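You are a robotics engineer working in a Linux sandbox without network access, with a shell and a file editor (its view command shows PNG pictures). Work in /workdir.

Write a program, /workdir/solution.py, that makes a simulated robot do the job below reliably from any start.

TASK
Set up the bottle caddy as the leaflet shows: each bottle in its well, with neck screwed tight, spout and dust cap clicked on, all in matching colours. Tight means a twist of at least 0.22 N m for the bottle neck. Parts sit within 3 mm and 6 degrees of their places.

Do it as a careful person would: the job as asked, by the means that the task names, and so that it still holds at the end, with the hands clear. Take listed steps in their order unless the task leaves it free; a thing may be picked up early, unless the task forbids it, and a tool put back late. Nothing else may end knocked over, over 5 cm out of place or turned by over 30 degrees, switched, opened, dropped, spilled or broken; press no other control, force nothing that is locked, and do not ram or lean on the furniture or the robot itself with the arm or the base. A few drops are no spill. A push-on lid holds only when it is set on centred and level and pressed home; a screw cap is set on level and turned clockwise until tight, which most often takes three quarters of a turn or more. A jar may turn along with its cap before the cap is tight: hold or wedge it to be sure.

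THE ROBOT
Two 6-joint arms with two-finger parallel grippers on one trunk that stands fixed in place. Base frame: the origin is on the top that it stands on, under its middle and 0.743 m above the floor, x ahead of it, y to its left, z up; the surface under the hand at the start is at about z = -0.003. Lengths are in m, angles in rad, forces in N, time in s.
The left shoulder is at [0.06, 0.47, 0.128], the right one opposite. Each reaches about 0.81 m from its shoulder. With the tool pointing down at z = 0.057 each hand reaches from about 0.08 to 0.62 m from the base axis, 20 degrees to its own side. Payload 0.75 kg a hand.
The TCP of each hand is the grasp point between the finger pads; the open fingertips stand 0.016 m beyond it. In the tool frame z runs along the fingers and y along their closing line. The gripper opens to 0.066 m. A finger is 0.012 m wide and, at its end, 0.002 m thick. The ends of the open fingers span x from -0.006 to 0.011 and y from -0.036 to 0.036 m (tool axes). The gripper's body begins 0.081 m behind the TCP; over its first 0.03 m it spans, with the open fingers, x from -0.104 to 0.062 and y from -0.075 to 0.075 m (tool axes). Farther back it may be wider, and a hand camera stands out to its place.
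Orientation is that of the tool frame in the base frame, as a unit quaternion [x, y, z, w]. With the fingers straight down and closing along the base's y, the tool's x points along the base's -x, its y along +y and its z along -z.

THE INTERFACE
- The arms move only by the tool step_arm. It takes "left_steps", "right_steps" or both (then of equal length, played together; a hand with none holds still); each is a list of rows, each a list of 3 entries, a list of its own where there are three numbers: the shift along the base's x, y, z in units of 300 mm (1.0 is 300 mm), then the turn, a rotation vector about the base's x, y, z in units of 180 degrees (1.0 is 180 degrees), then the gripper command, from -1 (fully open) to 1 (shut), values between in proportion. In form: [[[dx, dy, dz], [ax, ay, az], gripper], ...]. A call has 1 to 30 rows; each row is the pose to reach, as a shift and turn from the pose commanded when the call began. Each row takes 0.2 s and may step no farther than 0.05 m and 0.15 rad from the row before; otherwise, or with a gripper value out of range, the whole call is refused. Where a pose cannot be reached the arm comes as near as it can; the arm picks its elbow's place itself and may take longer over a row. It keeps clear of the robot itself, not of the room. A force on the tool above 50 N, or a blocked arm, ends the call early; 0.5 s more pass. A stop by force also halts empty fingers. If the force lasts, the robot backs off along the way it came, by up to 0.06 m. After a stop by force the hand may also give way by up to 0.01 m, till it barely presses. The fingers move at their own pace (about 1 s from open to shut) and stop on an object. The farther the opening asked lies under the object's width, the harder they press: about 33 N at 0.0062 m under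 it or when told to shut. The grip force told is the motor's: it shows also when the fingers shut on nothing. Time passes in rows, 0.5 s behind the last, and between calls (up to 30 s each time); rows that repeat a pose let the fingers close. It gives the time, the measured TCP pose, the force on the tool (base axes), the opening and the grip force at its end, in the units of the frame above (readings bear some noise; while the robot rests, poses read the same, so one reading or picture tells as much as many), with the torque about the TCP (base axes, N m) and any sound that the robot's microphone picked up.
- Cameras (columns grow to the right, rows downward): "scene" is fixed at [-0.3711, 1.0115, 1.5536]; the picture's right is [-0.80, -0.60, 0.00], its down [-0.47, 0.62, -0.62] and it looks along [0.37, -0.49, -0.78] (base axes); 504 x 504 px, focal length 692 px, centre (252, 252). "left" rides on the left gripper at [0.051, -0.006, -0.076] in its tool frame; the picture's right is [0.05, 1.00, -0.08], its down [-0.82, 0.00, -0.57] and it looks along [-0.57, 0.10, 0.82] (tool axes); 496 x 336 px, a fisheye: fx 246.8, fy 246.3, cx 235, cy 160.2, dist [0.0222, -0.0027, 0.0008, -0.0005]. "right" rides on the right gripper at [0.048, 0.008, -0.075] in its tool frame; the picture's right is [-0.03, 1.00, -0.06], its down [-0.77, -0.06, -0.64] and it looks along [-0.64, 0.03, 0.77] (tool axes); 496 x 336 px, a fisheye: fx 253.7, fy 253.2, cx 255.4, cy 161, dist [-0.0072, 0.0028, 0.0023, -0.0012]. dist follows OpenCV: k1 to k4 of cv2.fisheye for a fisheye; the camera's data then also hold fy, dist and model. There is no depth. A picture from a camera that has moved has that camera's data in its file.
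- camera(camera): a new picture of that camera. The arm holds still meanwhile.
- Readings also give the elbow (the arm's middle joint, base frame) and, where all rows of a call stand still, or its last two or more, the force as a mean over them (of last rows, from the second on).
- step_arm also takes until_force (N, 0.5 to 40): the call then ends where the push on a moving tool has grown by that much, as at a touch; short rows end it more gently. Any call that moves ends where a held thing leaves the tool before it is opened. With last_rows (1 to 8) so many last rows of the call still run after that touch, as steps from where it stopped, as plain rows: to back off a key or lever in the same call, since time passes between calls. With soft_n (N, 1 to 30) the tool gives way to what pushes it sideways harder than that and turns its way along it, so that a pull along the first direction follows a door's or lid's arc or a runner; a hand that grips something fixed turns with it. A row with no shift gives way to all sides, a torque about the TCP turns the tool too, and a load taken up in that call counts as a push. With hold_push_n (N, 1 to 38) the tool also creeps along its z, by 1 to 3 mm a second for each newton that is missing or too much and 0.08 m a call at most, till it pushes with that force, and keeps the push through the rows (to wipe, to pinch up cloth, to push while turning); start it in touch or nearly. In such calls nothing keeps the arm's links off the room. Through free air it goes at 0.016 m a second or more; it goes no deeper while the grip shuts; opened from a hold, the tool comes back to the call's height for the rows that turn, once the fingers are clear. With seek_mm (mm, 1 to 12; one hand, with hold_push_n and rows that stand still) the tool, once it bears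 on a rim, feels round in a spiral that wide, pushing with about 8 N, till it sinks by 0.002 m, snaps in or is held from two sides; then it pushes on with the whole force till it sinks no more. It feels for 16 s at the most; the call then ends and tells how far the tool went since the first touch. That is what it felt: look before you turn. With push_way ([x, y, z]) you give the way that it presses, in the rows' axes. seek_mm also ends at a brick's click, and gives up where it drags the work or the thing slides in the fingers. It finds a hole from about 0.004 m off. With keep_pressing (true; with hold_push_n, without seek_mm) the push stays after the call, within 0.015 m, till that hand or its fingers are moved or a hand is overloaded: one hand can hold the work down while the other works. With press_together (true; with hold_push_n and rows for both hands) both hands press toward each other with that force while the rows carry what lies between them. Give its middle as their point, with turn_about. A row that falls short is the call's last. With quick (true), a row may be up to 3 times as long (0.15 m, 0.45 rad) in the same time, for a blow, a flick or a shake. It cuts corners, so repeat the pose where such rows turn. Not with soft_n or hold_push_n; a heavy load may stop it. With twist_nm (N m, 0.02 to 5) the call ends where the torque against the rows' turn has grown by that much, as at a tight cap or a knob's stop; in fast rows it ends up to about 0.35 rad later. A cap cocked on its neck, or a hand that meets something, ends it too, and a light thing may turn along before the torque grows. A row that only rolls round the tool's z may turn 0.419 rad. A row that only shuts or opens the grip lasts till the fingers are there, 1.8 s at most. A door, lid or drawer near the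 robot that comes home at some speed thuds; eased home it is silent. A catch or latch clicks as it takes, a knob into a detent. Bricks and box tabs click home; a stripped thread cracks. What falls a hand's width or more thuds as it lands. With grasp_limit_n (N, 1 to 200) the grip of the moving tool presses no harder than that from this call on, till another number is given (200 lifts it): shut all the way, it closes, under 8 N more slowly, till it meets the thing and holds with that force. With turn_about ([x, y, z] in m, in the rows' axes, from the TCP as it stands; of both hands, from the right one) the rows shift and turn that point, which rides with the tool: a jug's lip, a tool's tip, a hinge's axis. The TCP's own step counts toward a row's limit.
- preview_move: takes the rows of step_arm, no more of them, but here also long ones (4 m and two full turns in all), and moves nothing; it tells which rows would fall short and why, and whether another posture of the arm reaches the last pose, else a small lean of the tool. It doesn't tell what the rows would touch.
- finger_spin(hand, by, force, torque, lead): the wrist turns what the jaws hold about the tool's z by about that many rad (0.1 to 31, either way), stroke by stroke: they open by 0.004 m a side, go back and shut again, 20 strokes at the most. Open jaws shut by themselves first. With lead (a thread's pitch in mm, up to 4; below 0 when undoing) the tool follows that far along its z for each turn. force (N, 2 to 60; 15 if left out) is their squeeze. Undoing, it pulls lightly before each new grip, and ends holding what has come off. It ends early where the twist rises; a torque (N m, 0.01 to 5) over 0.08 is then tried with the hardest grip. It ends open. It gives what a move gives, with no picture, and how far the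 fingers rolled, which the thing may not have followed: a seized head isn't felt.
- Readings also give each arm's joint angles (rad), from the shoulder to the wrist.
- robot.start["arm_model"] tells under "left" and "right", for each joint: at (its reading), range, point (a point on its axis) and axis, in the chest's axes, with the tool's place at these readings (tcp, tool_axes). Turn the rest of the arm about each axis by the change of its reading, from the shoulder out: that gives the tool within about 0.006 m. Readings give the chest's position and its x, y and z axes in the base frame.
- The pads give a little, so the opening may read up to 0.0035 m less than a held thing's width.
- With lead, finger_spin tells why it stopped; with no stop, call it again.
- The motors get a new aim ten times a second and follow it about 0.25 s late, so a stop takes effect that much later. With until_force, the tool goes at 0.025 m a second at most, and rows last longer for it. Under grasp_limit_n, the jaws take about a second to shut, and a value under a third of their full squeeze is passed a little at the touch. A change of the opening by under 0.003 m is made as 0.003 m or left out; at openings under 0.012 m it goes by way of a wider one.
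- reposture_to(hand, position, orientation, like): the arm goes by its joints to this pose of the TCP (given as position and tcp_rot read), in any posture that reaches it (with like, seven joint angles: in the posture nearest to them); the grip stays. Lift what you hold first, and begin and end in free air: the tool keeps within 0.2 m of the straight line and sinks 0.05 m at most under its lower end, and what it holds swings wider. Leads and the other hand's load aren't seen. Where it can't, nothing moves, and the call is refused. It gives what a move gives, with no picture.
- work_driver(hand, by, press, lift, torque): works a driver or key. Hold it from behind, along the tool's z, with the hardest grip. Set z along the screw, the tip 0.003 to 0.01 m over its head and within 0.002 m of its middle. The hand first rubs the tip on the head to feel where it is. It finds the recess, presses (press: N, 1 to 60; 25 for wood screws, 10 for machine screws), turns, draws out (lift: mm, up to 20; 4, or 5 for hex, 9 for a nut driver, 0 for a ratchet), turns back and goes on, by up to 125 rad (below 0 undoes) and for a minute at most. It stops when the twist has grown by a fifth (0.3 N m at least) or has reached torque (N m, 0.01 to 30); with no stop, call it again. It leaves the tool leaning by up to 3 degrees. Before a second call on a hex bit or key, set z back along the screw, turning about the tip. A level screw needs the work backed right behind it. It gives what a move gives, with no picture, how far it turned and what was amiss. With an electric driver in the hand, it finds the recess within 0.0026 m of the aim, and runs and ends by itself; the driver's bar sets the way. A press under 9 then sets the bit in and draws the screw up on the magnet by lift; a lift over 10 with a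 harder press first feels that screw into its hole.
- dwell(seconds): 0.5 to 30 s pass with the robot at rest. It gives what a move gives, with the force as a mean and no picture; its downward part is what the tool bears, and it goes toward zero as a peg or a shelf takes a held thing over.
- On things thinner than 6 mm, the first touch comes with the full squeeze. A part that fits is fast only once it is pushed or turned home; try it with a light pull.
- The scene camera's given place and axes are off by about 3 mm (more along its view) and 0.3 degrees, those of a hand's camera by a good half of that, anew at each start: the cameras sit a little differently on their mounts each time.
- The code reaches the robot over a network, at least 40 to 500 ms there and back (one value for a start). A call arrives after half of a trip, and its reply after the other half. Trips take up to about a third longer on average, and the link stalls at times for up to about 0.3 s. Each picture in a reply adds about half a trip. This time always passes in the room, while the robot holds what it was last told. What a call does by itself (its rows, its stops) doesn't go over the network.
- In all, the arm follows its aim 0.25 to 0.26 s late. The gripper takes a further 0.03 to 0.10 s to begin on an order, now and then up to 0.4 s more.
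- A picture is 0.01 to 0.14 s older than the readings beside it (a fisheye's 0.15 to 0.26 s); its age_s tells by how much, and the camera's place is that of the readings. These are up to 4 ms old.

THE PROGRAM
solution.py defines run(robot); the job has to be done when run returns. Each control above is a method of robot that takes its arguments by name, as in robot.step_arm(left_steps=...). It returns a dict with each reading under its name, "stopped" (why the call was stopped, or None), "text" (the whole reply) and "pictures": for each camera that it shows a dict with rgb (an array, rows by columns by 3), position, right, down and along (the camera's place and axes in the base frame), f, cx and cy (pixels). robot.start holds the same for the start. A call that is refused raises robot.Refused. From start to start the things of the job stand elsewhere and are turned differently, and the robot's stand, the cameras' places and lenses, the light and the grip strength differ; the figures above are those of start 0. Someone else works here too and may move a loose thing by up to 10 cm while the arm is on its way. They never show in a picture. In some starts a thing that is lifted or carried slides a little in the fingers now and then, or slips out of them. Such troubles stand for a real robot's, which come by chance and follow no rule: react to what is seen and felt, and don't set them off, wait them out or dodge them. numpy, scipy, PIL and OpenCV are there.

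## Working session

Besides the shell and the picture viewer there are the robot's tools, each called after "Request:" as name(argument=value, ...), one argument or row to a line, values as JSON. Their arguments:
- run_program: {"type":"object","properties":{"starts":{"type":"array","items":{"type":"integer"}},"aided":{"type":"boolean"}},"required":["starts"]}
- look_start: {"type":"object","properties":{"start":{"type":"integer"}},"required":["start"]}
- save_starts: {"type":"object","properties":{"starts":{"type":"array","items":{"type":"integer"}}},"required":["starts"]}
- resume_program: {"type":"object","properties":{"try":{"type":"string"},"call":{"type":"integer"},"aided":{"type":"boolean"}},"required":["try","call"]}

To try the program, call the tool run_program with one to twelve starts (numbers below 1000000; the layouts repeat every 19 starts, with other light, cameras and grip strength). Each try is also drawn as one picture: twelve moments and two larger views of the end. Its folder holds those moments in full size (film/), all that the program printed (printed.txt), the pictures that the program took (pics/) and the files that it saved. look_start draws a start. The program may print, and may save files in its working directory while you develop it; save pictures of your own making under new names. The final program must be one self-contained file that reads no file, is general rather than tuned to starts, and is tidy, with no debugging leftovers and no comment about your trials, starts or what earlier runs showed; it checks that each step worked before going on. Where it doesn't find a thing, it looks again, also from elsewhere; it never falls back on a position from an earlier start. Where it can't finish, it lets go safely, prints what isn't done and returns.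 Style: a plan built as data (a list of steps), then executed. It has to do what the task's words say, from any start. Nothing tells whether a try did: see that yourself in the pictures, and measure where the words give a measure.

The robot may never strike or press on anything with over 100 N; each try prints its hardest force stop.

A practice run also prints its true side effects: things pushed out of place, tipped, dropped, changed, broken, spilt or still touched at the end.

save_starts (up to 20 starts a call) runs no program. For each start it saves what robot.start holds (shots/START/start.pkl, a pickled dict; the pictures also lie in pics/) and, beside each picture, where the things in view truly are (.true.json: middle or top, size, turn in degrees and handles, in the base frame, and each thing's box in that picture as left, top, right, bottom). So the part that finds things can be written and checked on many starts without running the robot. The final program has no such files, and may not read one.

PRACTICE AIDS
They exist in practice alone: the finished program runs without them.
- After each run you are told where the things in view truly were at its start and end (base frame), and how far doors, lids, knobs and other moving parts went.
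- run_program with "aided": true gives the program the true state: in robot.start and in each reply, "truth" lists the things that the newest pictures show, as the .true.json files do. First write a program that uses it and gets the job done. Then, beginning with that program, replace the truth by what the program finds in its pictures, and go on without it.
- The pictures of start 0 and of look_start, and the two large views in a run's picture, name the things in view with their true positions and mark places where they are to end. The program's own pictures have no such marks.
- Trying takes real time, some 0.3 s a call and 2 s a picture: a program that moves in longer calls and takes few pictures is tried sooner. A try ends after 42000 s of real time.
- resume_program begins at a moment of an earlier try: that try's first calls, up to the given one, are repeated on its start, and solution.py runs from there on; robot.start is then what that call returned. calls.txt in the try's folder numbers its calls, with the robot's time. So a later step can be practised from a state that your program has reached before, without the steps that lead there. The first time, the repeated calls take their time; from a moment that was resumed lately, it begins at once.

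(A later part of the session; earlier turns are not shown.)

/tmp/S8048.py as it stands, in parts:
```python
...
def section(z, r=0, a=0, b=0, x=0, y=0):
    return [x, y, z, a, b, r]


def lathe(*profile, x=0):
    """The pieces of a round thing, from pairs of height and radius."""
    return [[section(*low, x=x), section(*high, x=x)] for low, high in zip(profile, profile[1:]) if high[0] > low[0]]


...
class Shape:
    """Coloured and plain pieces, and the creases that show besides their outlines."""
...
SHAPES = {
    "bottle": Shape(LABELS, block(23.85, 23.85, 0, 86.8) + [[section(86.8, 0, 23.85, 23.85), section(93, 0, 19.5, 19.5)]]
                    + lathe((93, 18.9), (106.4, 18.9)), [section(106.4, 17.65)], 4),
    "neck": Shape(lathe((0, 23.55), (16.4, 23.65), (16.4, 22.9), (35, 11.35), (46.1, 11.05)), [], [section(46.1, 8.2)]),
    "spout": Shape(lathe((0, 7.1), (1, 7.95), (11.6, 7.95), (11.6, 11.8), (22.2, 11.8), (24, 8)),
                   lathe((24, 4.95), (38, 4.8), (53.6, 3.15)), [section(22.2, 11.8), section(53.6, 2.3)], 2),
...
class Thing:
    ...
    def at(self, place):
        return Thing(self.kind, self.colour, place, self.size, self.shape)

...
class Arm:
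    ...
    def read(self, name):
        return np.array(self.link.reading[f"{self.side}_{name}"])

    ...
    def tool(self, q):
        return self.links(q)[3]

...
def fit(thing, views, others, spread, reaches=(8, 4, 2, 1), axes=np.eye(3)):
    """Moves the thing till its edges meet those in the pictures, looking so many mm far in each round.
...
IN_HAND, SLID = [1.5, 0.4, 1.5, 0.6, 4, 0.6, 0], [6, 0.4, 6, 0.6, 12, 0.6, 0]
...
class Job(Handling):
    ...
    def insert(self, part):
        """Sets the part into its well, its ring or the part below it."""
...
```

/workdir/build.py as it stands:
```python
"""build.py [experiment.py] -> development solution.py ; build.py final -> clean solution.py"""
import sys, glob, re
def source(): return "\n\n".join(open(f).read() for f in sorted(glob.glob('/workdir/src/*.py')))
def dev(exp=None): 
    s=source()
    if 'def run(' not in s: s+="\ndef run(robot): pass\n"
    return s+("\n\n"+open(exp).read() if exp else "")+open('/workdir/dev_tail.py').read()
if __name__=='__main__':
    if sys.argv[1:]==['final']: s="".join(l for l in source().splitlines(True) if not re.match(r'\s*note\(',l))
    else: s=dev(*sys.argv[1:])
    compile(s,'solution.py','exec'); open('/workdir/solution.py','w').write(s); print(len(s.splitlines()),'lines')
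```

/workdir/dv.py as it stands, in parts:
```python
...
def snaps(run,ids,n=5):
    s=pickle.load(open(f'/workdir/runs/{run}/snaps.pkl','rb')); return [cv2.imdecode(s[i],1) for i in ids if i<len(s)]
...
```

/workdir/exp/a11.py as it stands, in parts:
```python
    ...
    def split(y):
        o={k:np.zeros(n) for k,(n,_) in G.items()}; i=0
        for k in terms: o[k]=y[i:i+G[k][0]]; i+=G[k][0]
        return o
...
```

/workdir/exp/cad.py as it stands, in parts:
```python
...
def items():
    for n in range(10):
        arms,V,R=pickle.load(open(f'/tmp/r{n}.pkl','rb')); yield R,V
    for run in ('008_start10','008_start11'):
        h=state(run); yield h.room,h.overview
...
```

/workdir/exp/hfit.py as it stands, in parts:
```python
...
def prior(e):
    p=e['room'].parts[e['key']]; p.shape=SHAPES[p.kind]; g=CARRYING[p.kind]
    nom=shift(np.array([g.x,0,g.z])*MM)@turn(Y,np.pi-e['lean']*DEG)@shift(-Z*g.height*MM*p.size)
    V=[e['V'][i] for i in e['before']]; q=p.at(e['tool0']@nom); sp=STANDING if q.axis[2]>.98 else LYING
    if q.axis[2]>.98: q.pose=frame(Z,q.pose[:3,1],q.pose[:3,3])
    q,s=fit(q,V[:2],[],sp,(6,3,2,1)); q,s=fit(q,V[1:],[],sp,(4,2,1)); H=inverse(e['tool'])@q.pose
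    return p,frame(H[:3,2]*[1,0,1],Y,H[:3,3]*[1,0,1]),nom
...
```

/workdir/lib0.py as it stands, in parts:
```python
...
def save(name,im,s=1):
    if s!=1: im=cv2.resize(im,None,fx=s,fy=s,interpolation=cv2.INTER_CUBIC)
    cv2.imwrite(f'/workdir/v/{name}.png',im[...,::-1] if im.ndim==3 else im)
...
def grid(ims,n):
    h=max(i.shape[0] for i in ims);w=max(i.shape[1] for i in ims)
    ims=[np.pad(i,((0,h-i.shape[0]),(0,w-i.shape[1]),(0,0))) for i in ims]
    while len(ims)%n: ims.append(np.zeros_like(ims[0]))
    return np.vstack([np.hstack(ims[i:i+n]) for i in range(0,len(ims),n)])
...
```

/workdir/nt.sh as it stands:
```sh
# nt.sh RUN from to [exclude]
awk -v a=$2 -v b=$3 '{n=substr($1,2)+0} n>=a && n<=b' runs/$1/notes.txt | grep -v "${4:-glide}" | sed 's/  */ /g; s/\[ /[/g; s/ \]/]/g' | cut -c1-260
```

View /workdir/v/a.png

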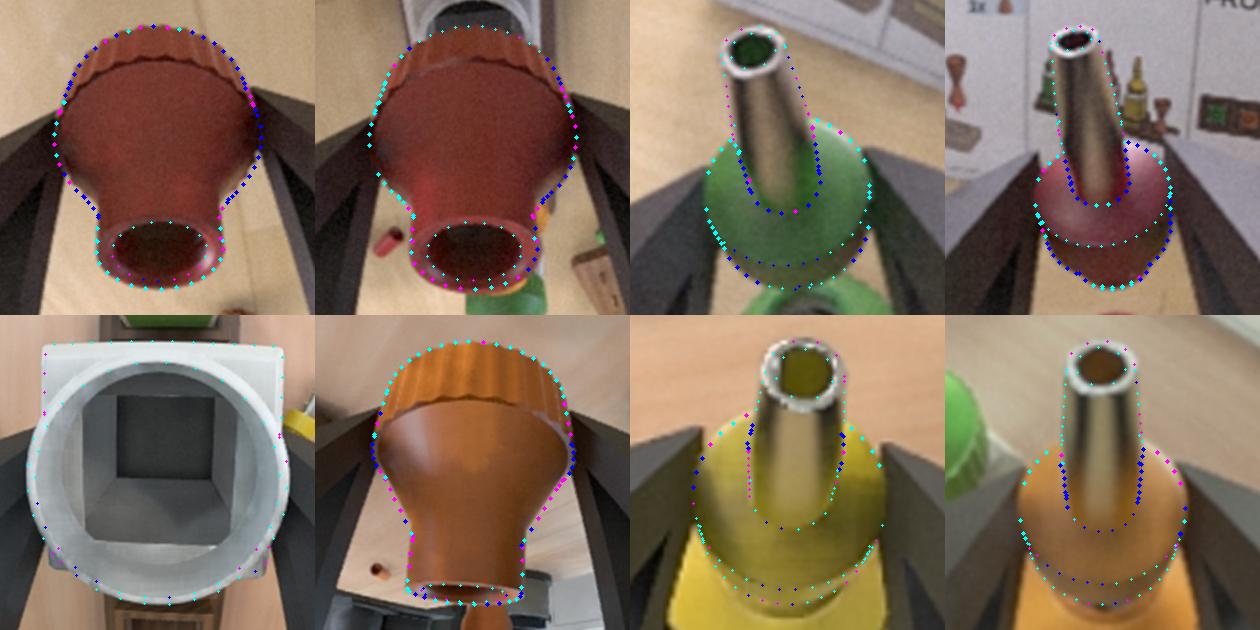

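```bash
cd /workdir && cat > /tmp/a.py <<'E'
import sys,time; sys.path.insert(0,'exp')
from hfit import *
def cases(k):
    C=[]
    for e in E:
        if e['key'][0]!=k: continue
        p,H,nom=prior(e)
        for i in e['holds'][:2]:
            v=e['V'][i]; f,s=fit(p.at(v.tool@H),[v],[],IN_HAND,(4,2,1,.6),v.tool[:3,:3])
            if s>.3: C.append((f,v))
    return C
def neck(a): return Shape(lathe((0,a[0]),(a[1],a[0]),(a[1],a[2]),(23,a[3]),(30,a[4]),(36,a[5]),(a[6],a[7])),[],[section(a[6],a[8]),section(a[1],a[2]+.2)])
def spout(a): return Shape(lathe((0, 7.1), (1, 7.95), (a[0], 7.95), (a[0], a[1]), (a[2], a[1]), (24, 8)),lathe((24, a[3]), (38, a[4]), (a[5], a[6])), [section(a[2], a[1]), section(a[5], a[7])], 2)
for k,mk,a in (('neck',neck,[23.6,16.4,22.9,19.5,13.3,11.2,46.1,11.05,8.2]),('spout',spout,[11.6,11.8,22.2,4.95,4.8,53.6,3.15,2.3])):
    C=cases(k); a=np.array(a)
    def sc(sh):
        out=[]
        for f,v in C: q=f.at(f.pose); q.shape=sh; out.append(fit(q,[v],[],IN_HAND,(1.5,.6),v.tool[:3,:3])[1])
        return np.mean(out)
    best=sc(mk(a)); print(k,len(C),sc(SHAPES[k]),best)
    for step in (.6,.4,.25,.25):
        for j in range(len(a)):
            for d in (step,-step):
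                b=a.copy(); b[j]+=d; s=sc(mk(b))
                if s>best+.002: a,best=b,s; break
        print(a.round(2),round(best,3))
E
./py /tmp/a.py
```

```text
neck 26 0.5435861890354563 0.5248717880037124
[23.   16.4  22.9  18.9  13.3  11.8  46.7  11.05  8.8 ] 0.579
[23.4  16.4  22.5  18.5  13.3  11.8  46.7  11.05  8.4 ] 0.621
[23.65 16.15 22.75 18.5  13.3  11.8  46.7  11.3   8.4 ] 0.643
[23.65 16.15 22.75 18.5  13.3  11.8  46.7  11.3   8.4 ] 0.643
spout 29 0.6023843071933166 0.6023843071933166
[11.   11.8  22.2   4.95  4.8  53.    3.15  2.3 ] 0.607
[11.   11.8  22.2   4.95  4.8  53.    3.15  2.3 ] 0.607
[11.   11.8  22.2   4.95  4.8  53.    3.15  2.3 ] 0.607
[11.   11.8  22.2   4.95  4.8  53.    3.15  2.3 ] 0.607
```

```bash
cd /workdir && for r in 22 24 26 29; do n=$(grep -m1 "robot.*held thing left" runs/029_start$r/notes.txt | tr -d '[]' | cut -d' ' -f1); echo "== $r"; sh nt.sh 029_start$r $((n-12)) $((n+14)) "open end\|glide\|settle\|STEP\|SETBACK\|refit\|^\[[0-9]*\] *[a-z]* [a-z]* \[" | cut -c1-200; done
```

```text
== 22
[1685] lower 0.09967 [0.1 0. 0.3] [-1.1 -0.2 2.9]
[1686] took orange cap 14 15.87 1.4 0.1274 [-0.5 -0.6 -0.3]
[1687] robot: step_arm ['stopped in row 6 (left hand): the held thing left the tool; the commanded pose is now the measured one']
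[1696] relocate orange cap [0.02, 0.0, 0.76] [0.2478 0.3291 0.0491] [0.2464 0.3486 -0.0013] [-0.9578 -0.2624 -0.117] ['#221', '#222', '#223']
[1696] choice yellow cap [6.4, inf] left 60
== 24
[1431] lower 1.1 [1.2 1.1 0.7] [-0.6 0.2 3.5]
[1432] took yellow cap 11.7 14.56 2.9 1.937 [0.7 -0.4 -0.4]
[1434] hold yellow cap 0.72 [0.5 0. -0.1] [-0.2 -1.2 -0.3] #338
[1435] robot: step_arm ['heard: thud', 'stopped in row 10 (left hand): the held thing left the tool; the commanded pose is now the measured one']
[1444] relocate yellow cap [0.0, 0.0, 0.88] [0.1918 0.0796 0.1704] [0.2052 0.1544 0.0054] [-0.058 -0.9973 0.0458] ['#339', '#340', '#341']
[1444] choice yellow cap [3.1, 2.2] right 52
== 26
[1349] lower 0.7603 [0.9 -0.6 -0.] [-0.4 2.5 2.6]
[1350] took copper jigger 43.7 44.35 12.6 0 [-0.7 -8.1 -0.1]
[1352] hold copper jigger 0.6 [-0.5 0.2 -0.7] [-0.3 -1. 0.2] #311
[1353] robot: step_arm ['heard: thud', 'stopped in row 7 (right hand): the held thing left the tool; the commanded pose is now the measured one']
[1364] relocate copper jigger [0.0, 0.0, 0.13] [0.1209 0.1883 0.214] [0.0939 0.3366 0.0078] [-0.4159 -0.9056 0.0837] ['#312', '#313', '#314']
== 29
[1573] lower -0.06829 [0.9 -2.6 -1.] [-9.8 0.1 3.3]
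[1574] took red cap 13.3 16.34 3.5 0 [-0.5 -0.2 -0.5]
[1575] robot: step_arm ['stopped in row 7 (left hand): the held thing left the tool; the commanded pose is now the measured one']
[1585] relocate red cap [0.04, 0.0, 0.7] [0.5073 0.3337 0.0517] [0.5036 0.3307 0.0056] [-0.6584 -0.7488 0.0763] ['#374', '#375', '#376']
[1585] choice yellow cap [5.6, inf] left 52
```

```bash
cd /workdir && for r in 24 29; do n=$(grep -m1 "SETBACK.*not in the hand" runs/029_start$r/notes.txt | tr -d '[]' | cut -d' ' -f1); echo "== $r"; sh nt.sh 029_start$r $((n-14)) $((n+14)) "open end\|glide\|settle\|STEP\|^\[[0-9]*\] *[a-z]* [a-z]* \[" | cut -c1-200; done; n=$(grep -m1 "SETBACK.*orange neck" runs/029_start26/notes.txt | tr -d '[]' | cut -d' ' -f1); sh nt.sh 029_start26 $((n-4)) $((n+10)) "open end\|glide\|settle\|STEP\|^\[[0-9]*\] *[a-z]* [a-z]* \[" | cut -c1-200;  sh nt.sh 029_start30 778 790 "open end\|glide\|settle\|STEP" | cut -c1-200; grep -h "took.*cap" runs/029*/notes.txt | awk '{printf "%s/%s:%s ", $5,$6,$7}'
```

```text
== 24
[1449] refit yellow cap 1 0.87 [-0.2 -0.2 -1.] [1.4 -0. 0.8] #342
[1453] refit yellow cap 2 0.87 [0.1 1. -0.6] [1.5 0.1 -0.3] #343
[1458] refit yellow cap 2 0.88 [-0. -0.2 0.3] [-0.1 -0. -0.3] #344
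[1459] lower 0.9137 [1.4 1.4 3.7] [0. 1.3 1.9]
[1460] lower -2.747 [1.5 0.4 -0.4] [-1.2 -4.3 3.2]
[1461] took yellow cap 21.6 14.56 2.2 0.4992 [-1.5 -4.4 3.]
[1463] SETBACK insert yellow cap the yellow cap is not in the hand
== 29
[884] refit yellow neck 2 0.28 [-0.3 -3.8 3.6] [0. -0. 0.4] #225
[889] refit yellow neck 2 0.28 [0. -1.2 0.] [0. -0. 0.3] #226
[894] lower 1.242 [-2.3 -1.2 1.1] [2.9 0.4 2.4]
[895] lower -0.7581 [-2.4 -1.4 -0.] [1.7 -0.8 2.9]
[896] took yellow neck 19.8 50.51 2.2 1.617 [-0.7 0.4 1.3]
[898] SETBACK insert yellow neck the yellow neck is not in the hand
[906] relocate yellow neck [0.0, 0.0, 0.81] [0.5737 -0.225 0.064] [0.5709 -0.292 0.0206] [-0.0058 0.0025 1.] ['#227', '#228', '#229']
[906] choice yellow neck [inf, 1.2] right -7
[910] refit yellow neck 1 0.74 [0.1 0.6 -0.9] [0. -0. 0.1] #230
[912] refit yellow neck 2 0.67 [-0.2 -0.1 0.6] [0. -0. -0.6] #231
[370] refit orange neck 1 0.01 [-4.1 0.2 -0.] [-0. -0. 0.] #90
[370] SETBACK insert orange neck the orange neck is not where it should be
[376] relocate orange neck [0.0, 0.0, 0.85] [0.1852 -0.3345 0.0217] [0.2177 -0.2446 0.0219] [-0.0016 0.001 1.] ['#91', '#92', '#93']
[376] choice red neck [2.3, 2.2] right 0
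[380] refit red neck 1 0.67 [-0.3 -0.2 0.] [0. 0. 0.5] #94
[780] lower 1.892 [0.7 -2.6 2.1] [-1.6 -2.5 0.8]
[781] lower -0.1923 [1.3 -1.7 -0.4] [-2.9 -4.5 1.2]
[782] took orange spout 27.6 22.95 12.4 0 [-0.8 -1. -0.1]
[784] slid? 0.2129 0.3413 0.58
[784] hold orange spout 0.21 [-0.8 -0. -1.2] [-0. 2.9 -0.] #170
[789] slid? 0.1575 0.2903 0.522
[789] hold orange spout 0.16 [0.1 0. -0.9] [0. 1.5 0.] #171
[789] refit orange bottle 1 0.82 [-2.5 0.8 -1.1] [-0. -0. -0.4] #172
12.9/14.27:2.0 11.9/14.27:2.7 11.6/14.27:3.6 11.9/14.27:2.4 12.2/14.27:2.1 14.3/15.72:2.2 10.1/15.72:14.8 13.3/15.72:2.9 13.6/15.72:2.7 14/15.72:2.0 13.6/15.72:2.1 13.6/15.72:2.9 12.5/15.87:3.6 14/15.87:1.4 13.3/15.87:2.7 12.9/15.87:3.8 9.4/15.87:14.7 12/14.56:2.4 12/14.56:2.6 12.2/14.56:2.2 11.5/14.56:3.6 11.7/14.56:2.9 21.6/14.56:2.2 12/14.56:2.5 14.4/16.55:2.0 13.4/16.55:3.8 13.2/16.55:4.1 14.9/16.55:1.0 14.4/16.55:1.7 14.2/16.55:2.2 14.6/16.55:1.5 12.1/14.79:2.4 12.1/14.79:2.9 12.1/14.79:2.4 11.8/14.79:2.9 12.1/14.79:2.8 13.6/16.34:3.2 13.9/16.34:1.8 13.3/16.34:3.5 13.6/16.34:3.4 14.3/16.34:1.9 13.3/16.34:3.5 11.7/14.88:3.6 11.4/14.88:3.8 12/14.88:2.1 12.3/14.88:2.5 12.5/14.88:1.5 12.1/14.88:2.4 26.5/14.88:3.1 
```

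```bash
cd /workdir && cat > /tmp/a.py <<'E'
import glob,re,numpy as np,collections
D=collections.defaultdict(list); W=collections.defaultdict(list)
for run in sorted(glob.glob('runs/02[89]_*')):
    N=open(run+'/notes.txt').read().split('\n'); act=''
    for pv,l in zip(N,N[1:]):
        w=l.split()
        if len(w)<3: continue
        if w[1]=='STEP': act,kind=w[2],w[4]
        if w[1]=='refit': D[(act if w[3]==kind else 'base'+('L' if 'hold' in pv else 'S')),kind].append((float(w[5]),run[-2:]+w[0]))
        if w[1]=='took': W[w[3]].append(round(float(w[4])-float(w[5]),1))
for k,v in sorted(D.items()): v.sort(); print(k,len(v),np.percentile([x[0] for x in v],[10,50]).round(2),' '.join(f'{s}:{n}' for s,n in v[:7] if s<.36))
for k,v in W.items(): v.sort(); print(k,v[:4],np.median(v),v[-5:])
E
python3 /tmp/a.py; cat > /tmp/b.py <<'E'
from dv import *
save('a',grid(snaps('029_start30',[167,169,170])+snaps('029_start29',[224,226]),5))
E
./py /tmp/b.py; sh nt.sh 029_start30 766 780 "glide\|open"; sh nt.sh 029_start29 874 884 "glide\|open"
```

```text
('baseL', 'bottle') 291 [0.41 0.51] 0.17:22[264] 0.21:22[267] 0.25:22[272] 0.25:22[86] 0.3:t6[333] 0.31:t9[338] 0.31:t9[352]
('baseL', 'cap') 154 [0.53 0.71] 0.15:30[1199] 0.15:t6[1280] 0.23:30[1410] 0.23:30[1412] 0.29:t6[1201]
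('baseL', 'jigger') 78 [0.41 0.46] 0.33:20[2128] 0.34:22[1941] 0.35:20[2154] 0.35:22[1949]
('baseL', 'neck') 144 [0.53 0.86] 0.33:t9[821]
('baseL', 'spout') 152 [0.53 0.76] 0.16:22[1542] 0.18:29[1201] 0.21:22[1547] 0.21:22[1551] 0.33:27[943]
('baseS', 'bottle') 48 [0.46 0.57] 0.0:t6[354]
('baseS', 'cap') 43 [0.68 0.84] 0.14:30[1441]
('baseS', 'jigger') 11 [0.48 0.54] 
('baseS', 'neck') 94 [0.67 0.86] 0.17:26[468] 0.21:26[364]
('baseS', 'spout') 54 [0.6  0.78] 
('clear', 'cap') 27 [0.72 0.87] 
('click', 'cap') 123 [0.65 0.75] 
('click', 'spout') 159 [0.39 0.53] 0.27:22[1427] 0.27:t9[1233] 0.28:20[1058] 0.31:t9[1555] 0.33:22[1429] 0.33:22[1500] 0.33:27[873]
('insert', 'bottle') 157 [0.54 0.77] 0.14:29[417] 0.17:21[472] 0.19:27[322] 0.34:t6[149]
('insert', 'cap') 241 [0.62 0.86] 0.0:t4[1168] 0.04:30[1735] 0.13:30[1522] 0.14:30[1631] 0.15:30[1715] 0.19:30[1626] 0.19:30[1755]
('insert', 'jigger') 60 [0.67 0.74] 
('insert', 'neck') 172 [0.53 0.66] 0.01:26[370] 0.06:t9[712] 0.08:20[551] 0.12:24[700] 0.15:29[879] 0.28:29[884] 0.28:29[889]
('insert', 'spout') 205 [0.61 0.78] 0.0:22[1328] 0.12:29[1295] 0.2:20[1083] 0.27:30[805] 0.28:30[775] 0.31:20[1074] 0.32:20[1078]
('tighten', 'neck') 236 [0.51 0.65] 
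bottle [-1.0, -1.0, -1.0, -1.0] -0.8 [-0.6, -0.6, -0.6, -0.6, -0.6]
neck [-30.7, -1.5, -1.3, -1.3] -0.1 [0.3, 0.3, 0.3, 0.4, 0.5]
spout [-0.9, -0.9, -0.9, -0.9] -0.5 [-0.4, -0.4, -0.3, -0.3, 4.7]
cap [-6.5, -5.6, -5.2, -3.5] -2.6 [-1.4, -1.2, -0.7, 7.0, 11.6]
jigger [-1.2, -1.0, -1.0, -0.9] -0.6 [-0.2, -0.2, -0.1, 0.1, 0.5]
[768] refit orange spout 1 0.32 [-1.1 -0.9 4.4] [-0.1 -0.2 6.] #167
[769] settle 0 [-0.3 0.3 0.6]
[770] refit orange spout 2 0.34 [-2.2 0.8 2.] [0.1 0. 6.6] #168
[774] settle 2 [1.2 -2.6 -0.1]
[775] refit orange spout 2 0.28 [-1.2 -0.3 0.9] [0.4 0.7 5.6] #169
[779] settle 2 [-1. 3.6 1.9]
[780] lower 1.892 [0.7 -2.6 2.1] [-1.6 -2.5 0.8]
[874] seated 0.75 [-1. 0.4 -0.2] 1.334 #223 ([('bottle', [316, 15, 67], 0), ('neck', [316, 15, 136], 0)], array([321. , 14.2, 138.8]))
[874] caddy 0.63 [-0.3 0.6 -0.] 0.6533
[874] STEP insert yellow neck checkpoint 874
[874] choice yellow neck [inf, 4.7] right -45
[879] refit yellow neck 1 0.15 [-6.8 -7. -2.9] [0. 0. -0.2] #224
[883] settle 2 [0.7 -0.5 0.9]
[884] refit yellow neck 2 0.28 [-0.3 -3.8 3.6] [0. -0. 0.4] #225
```

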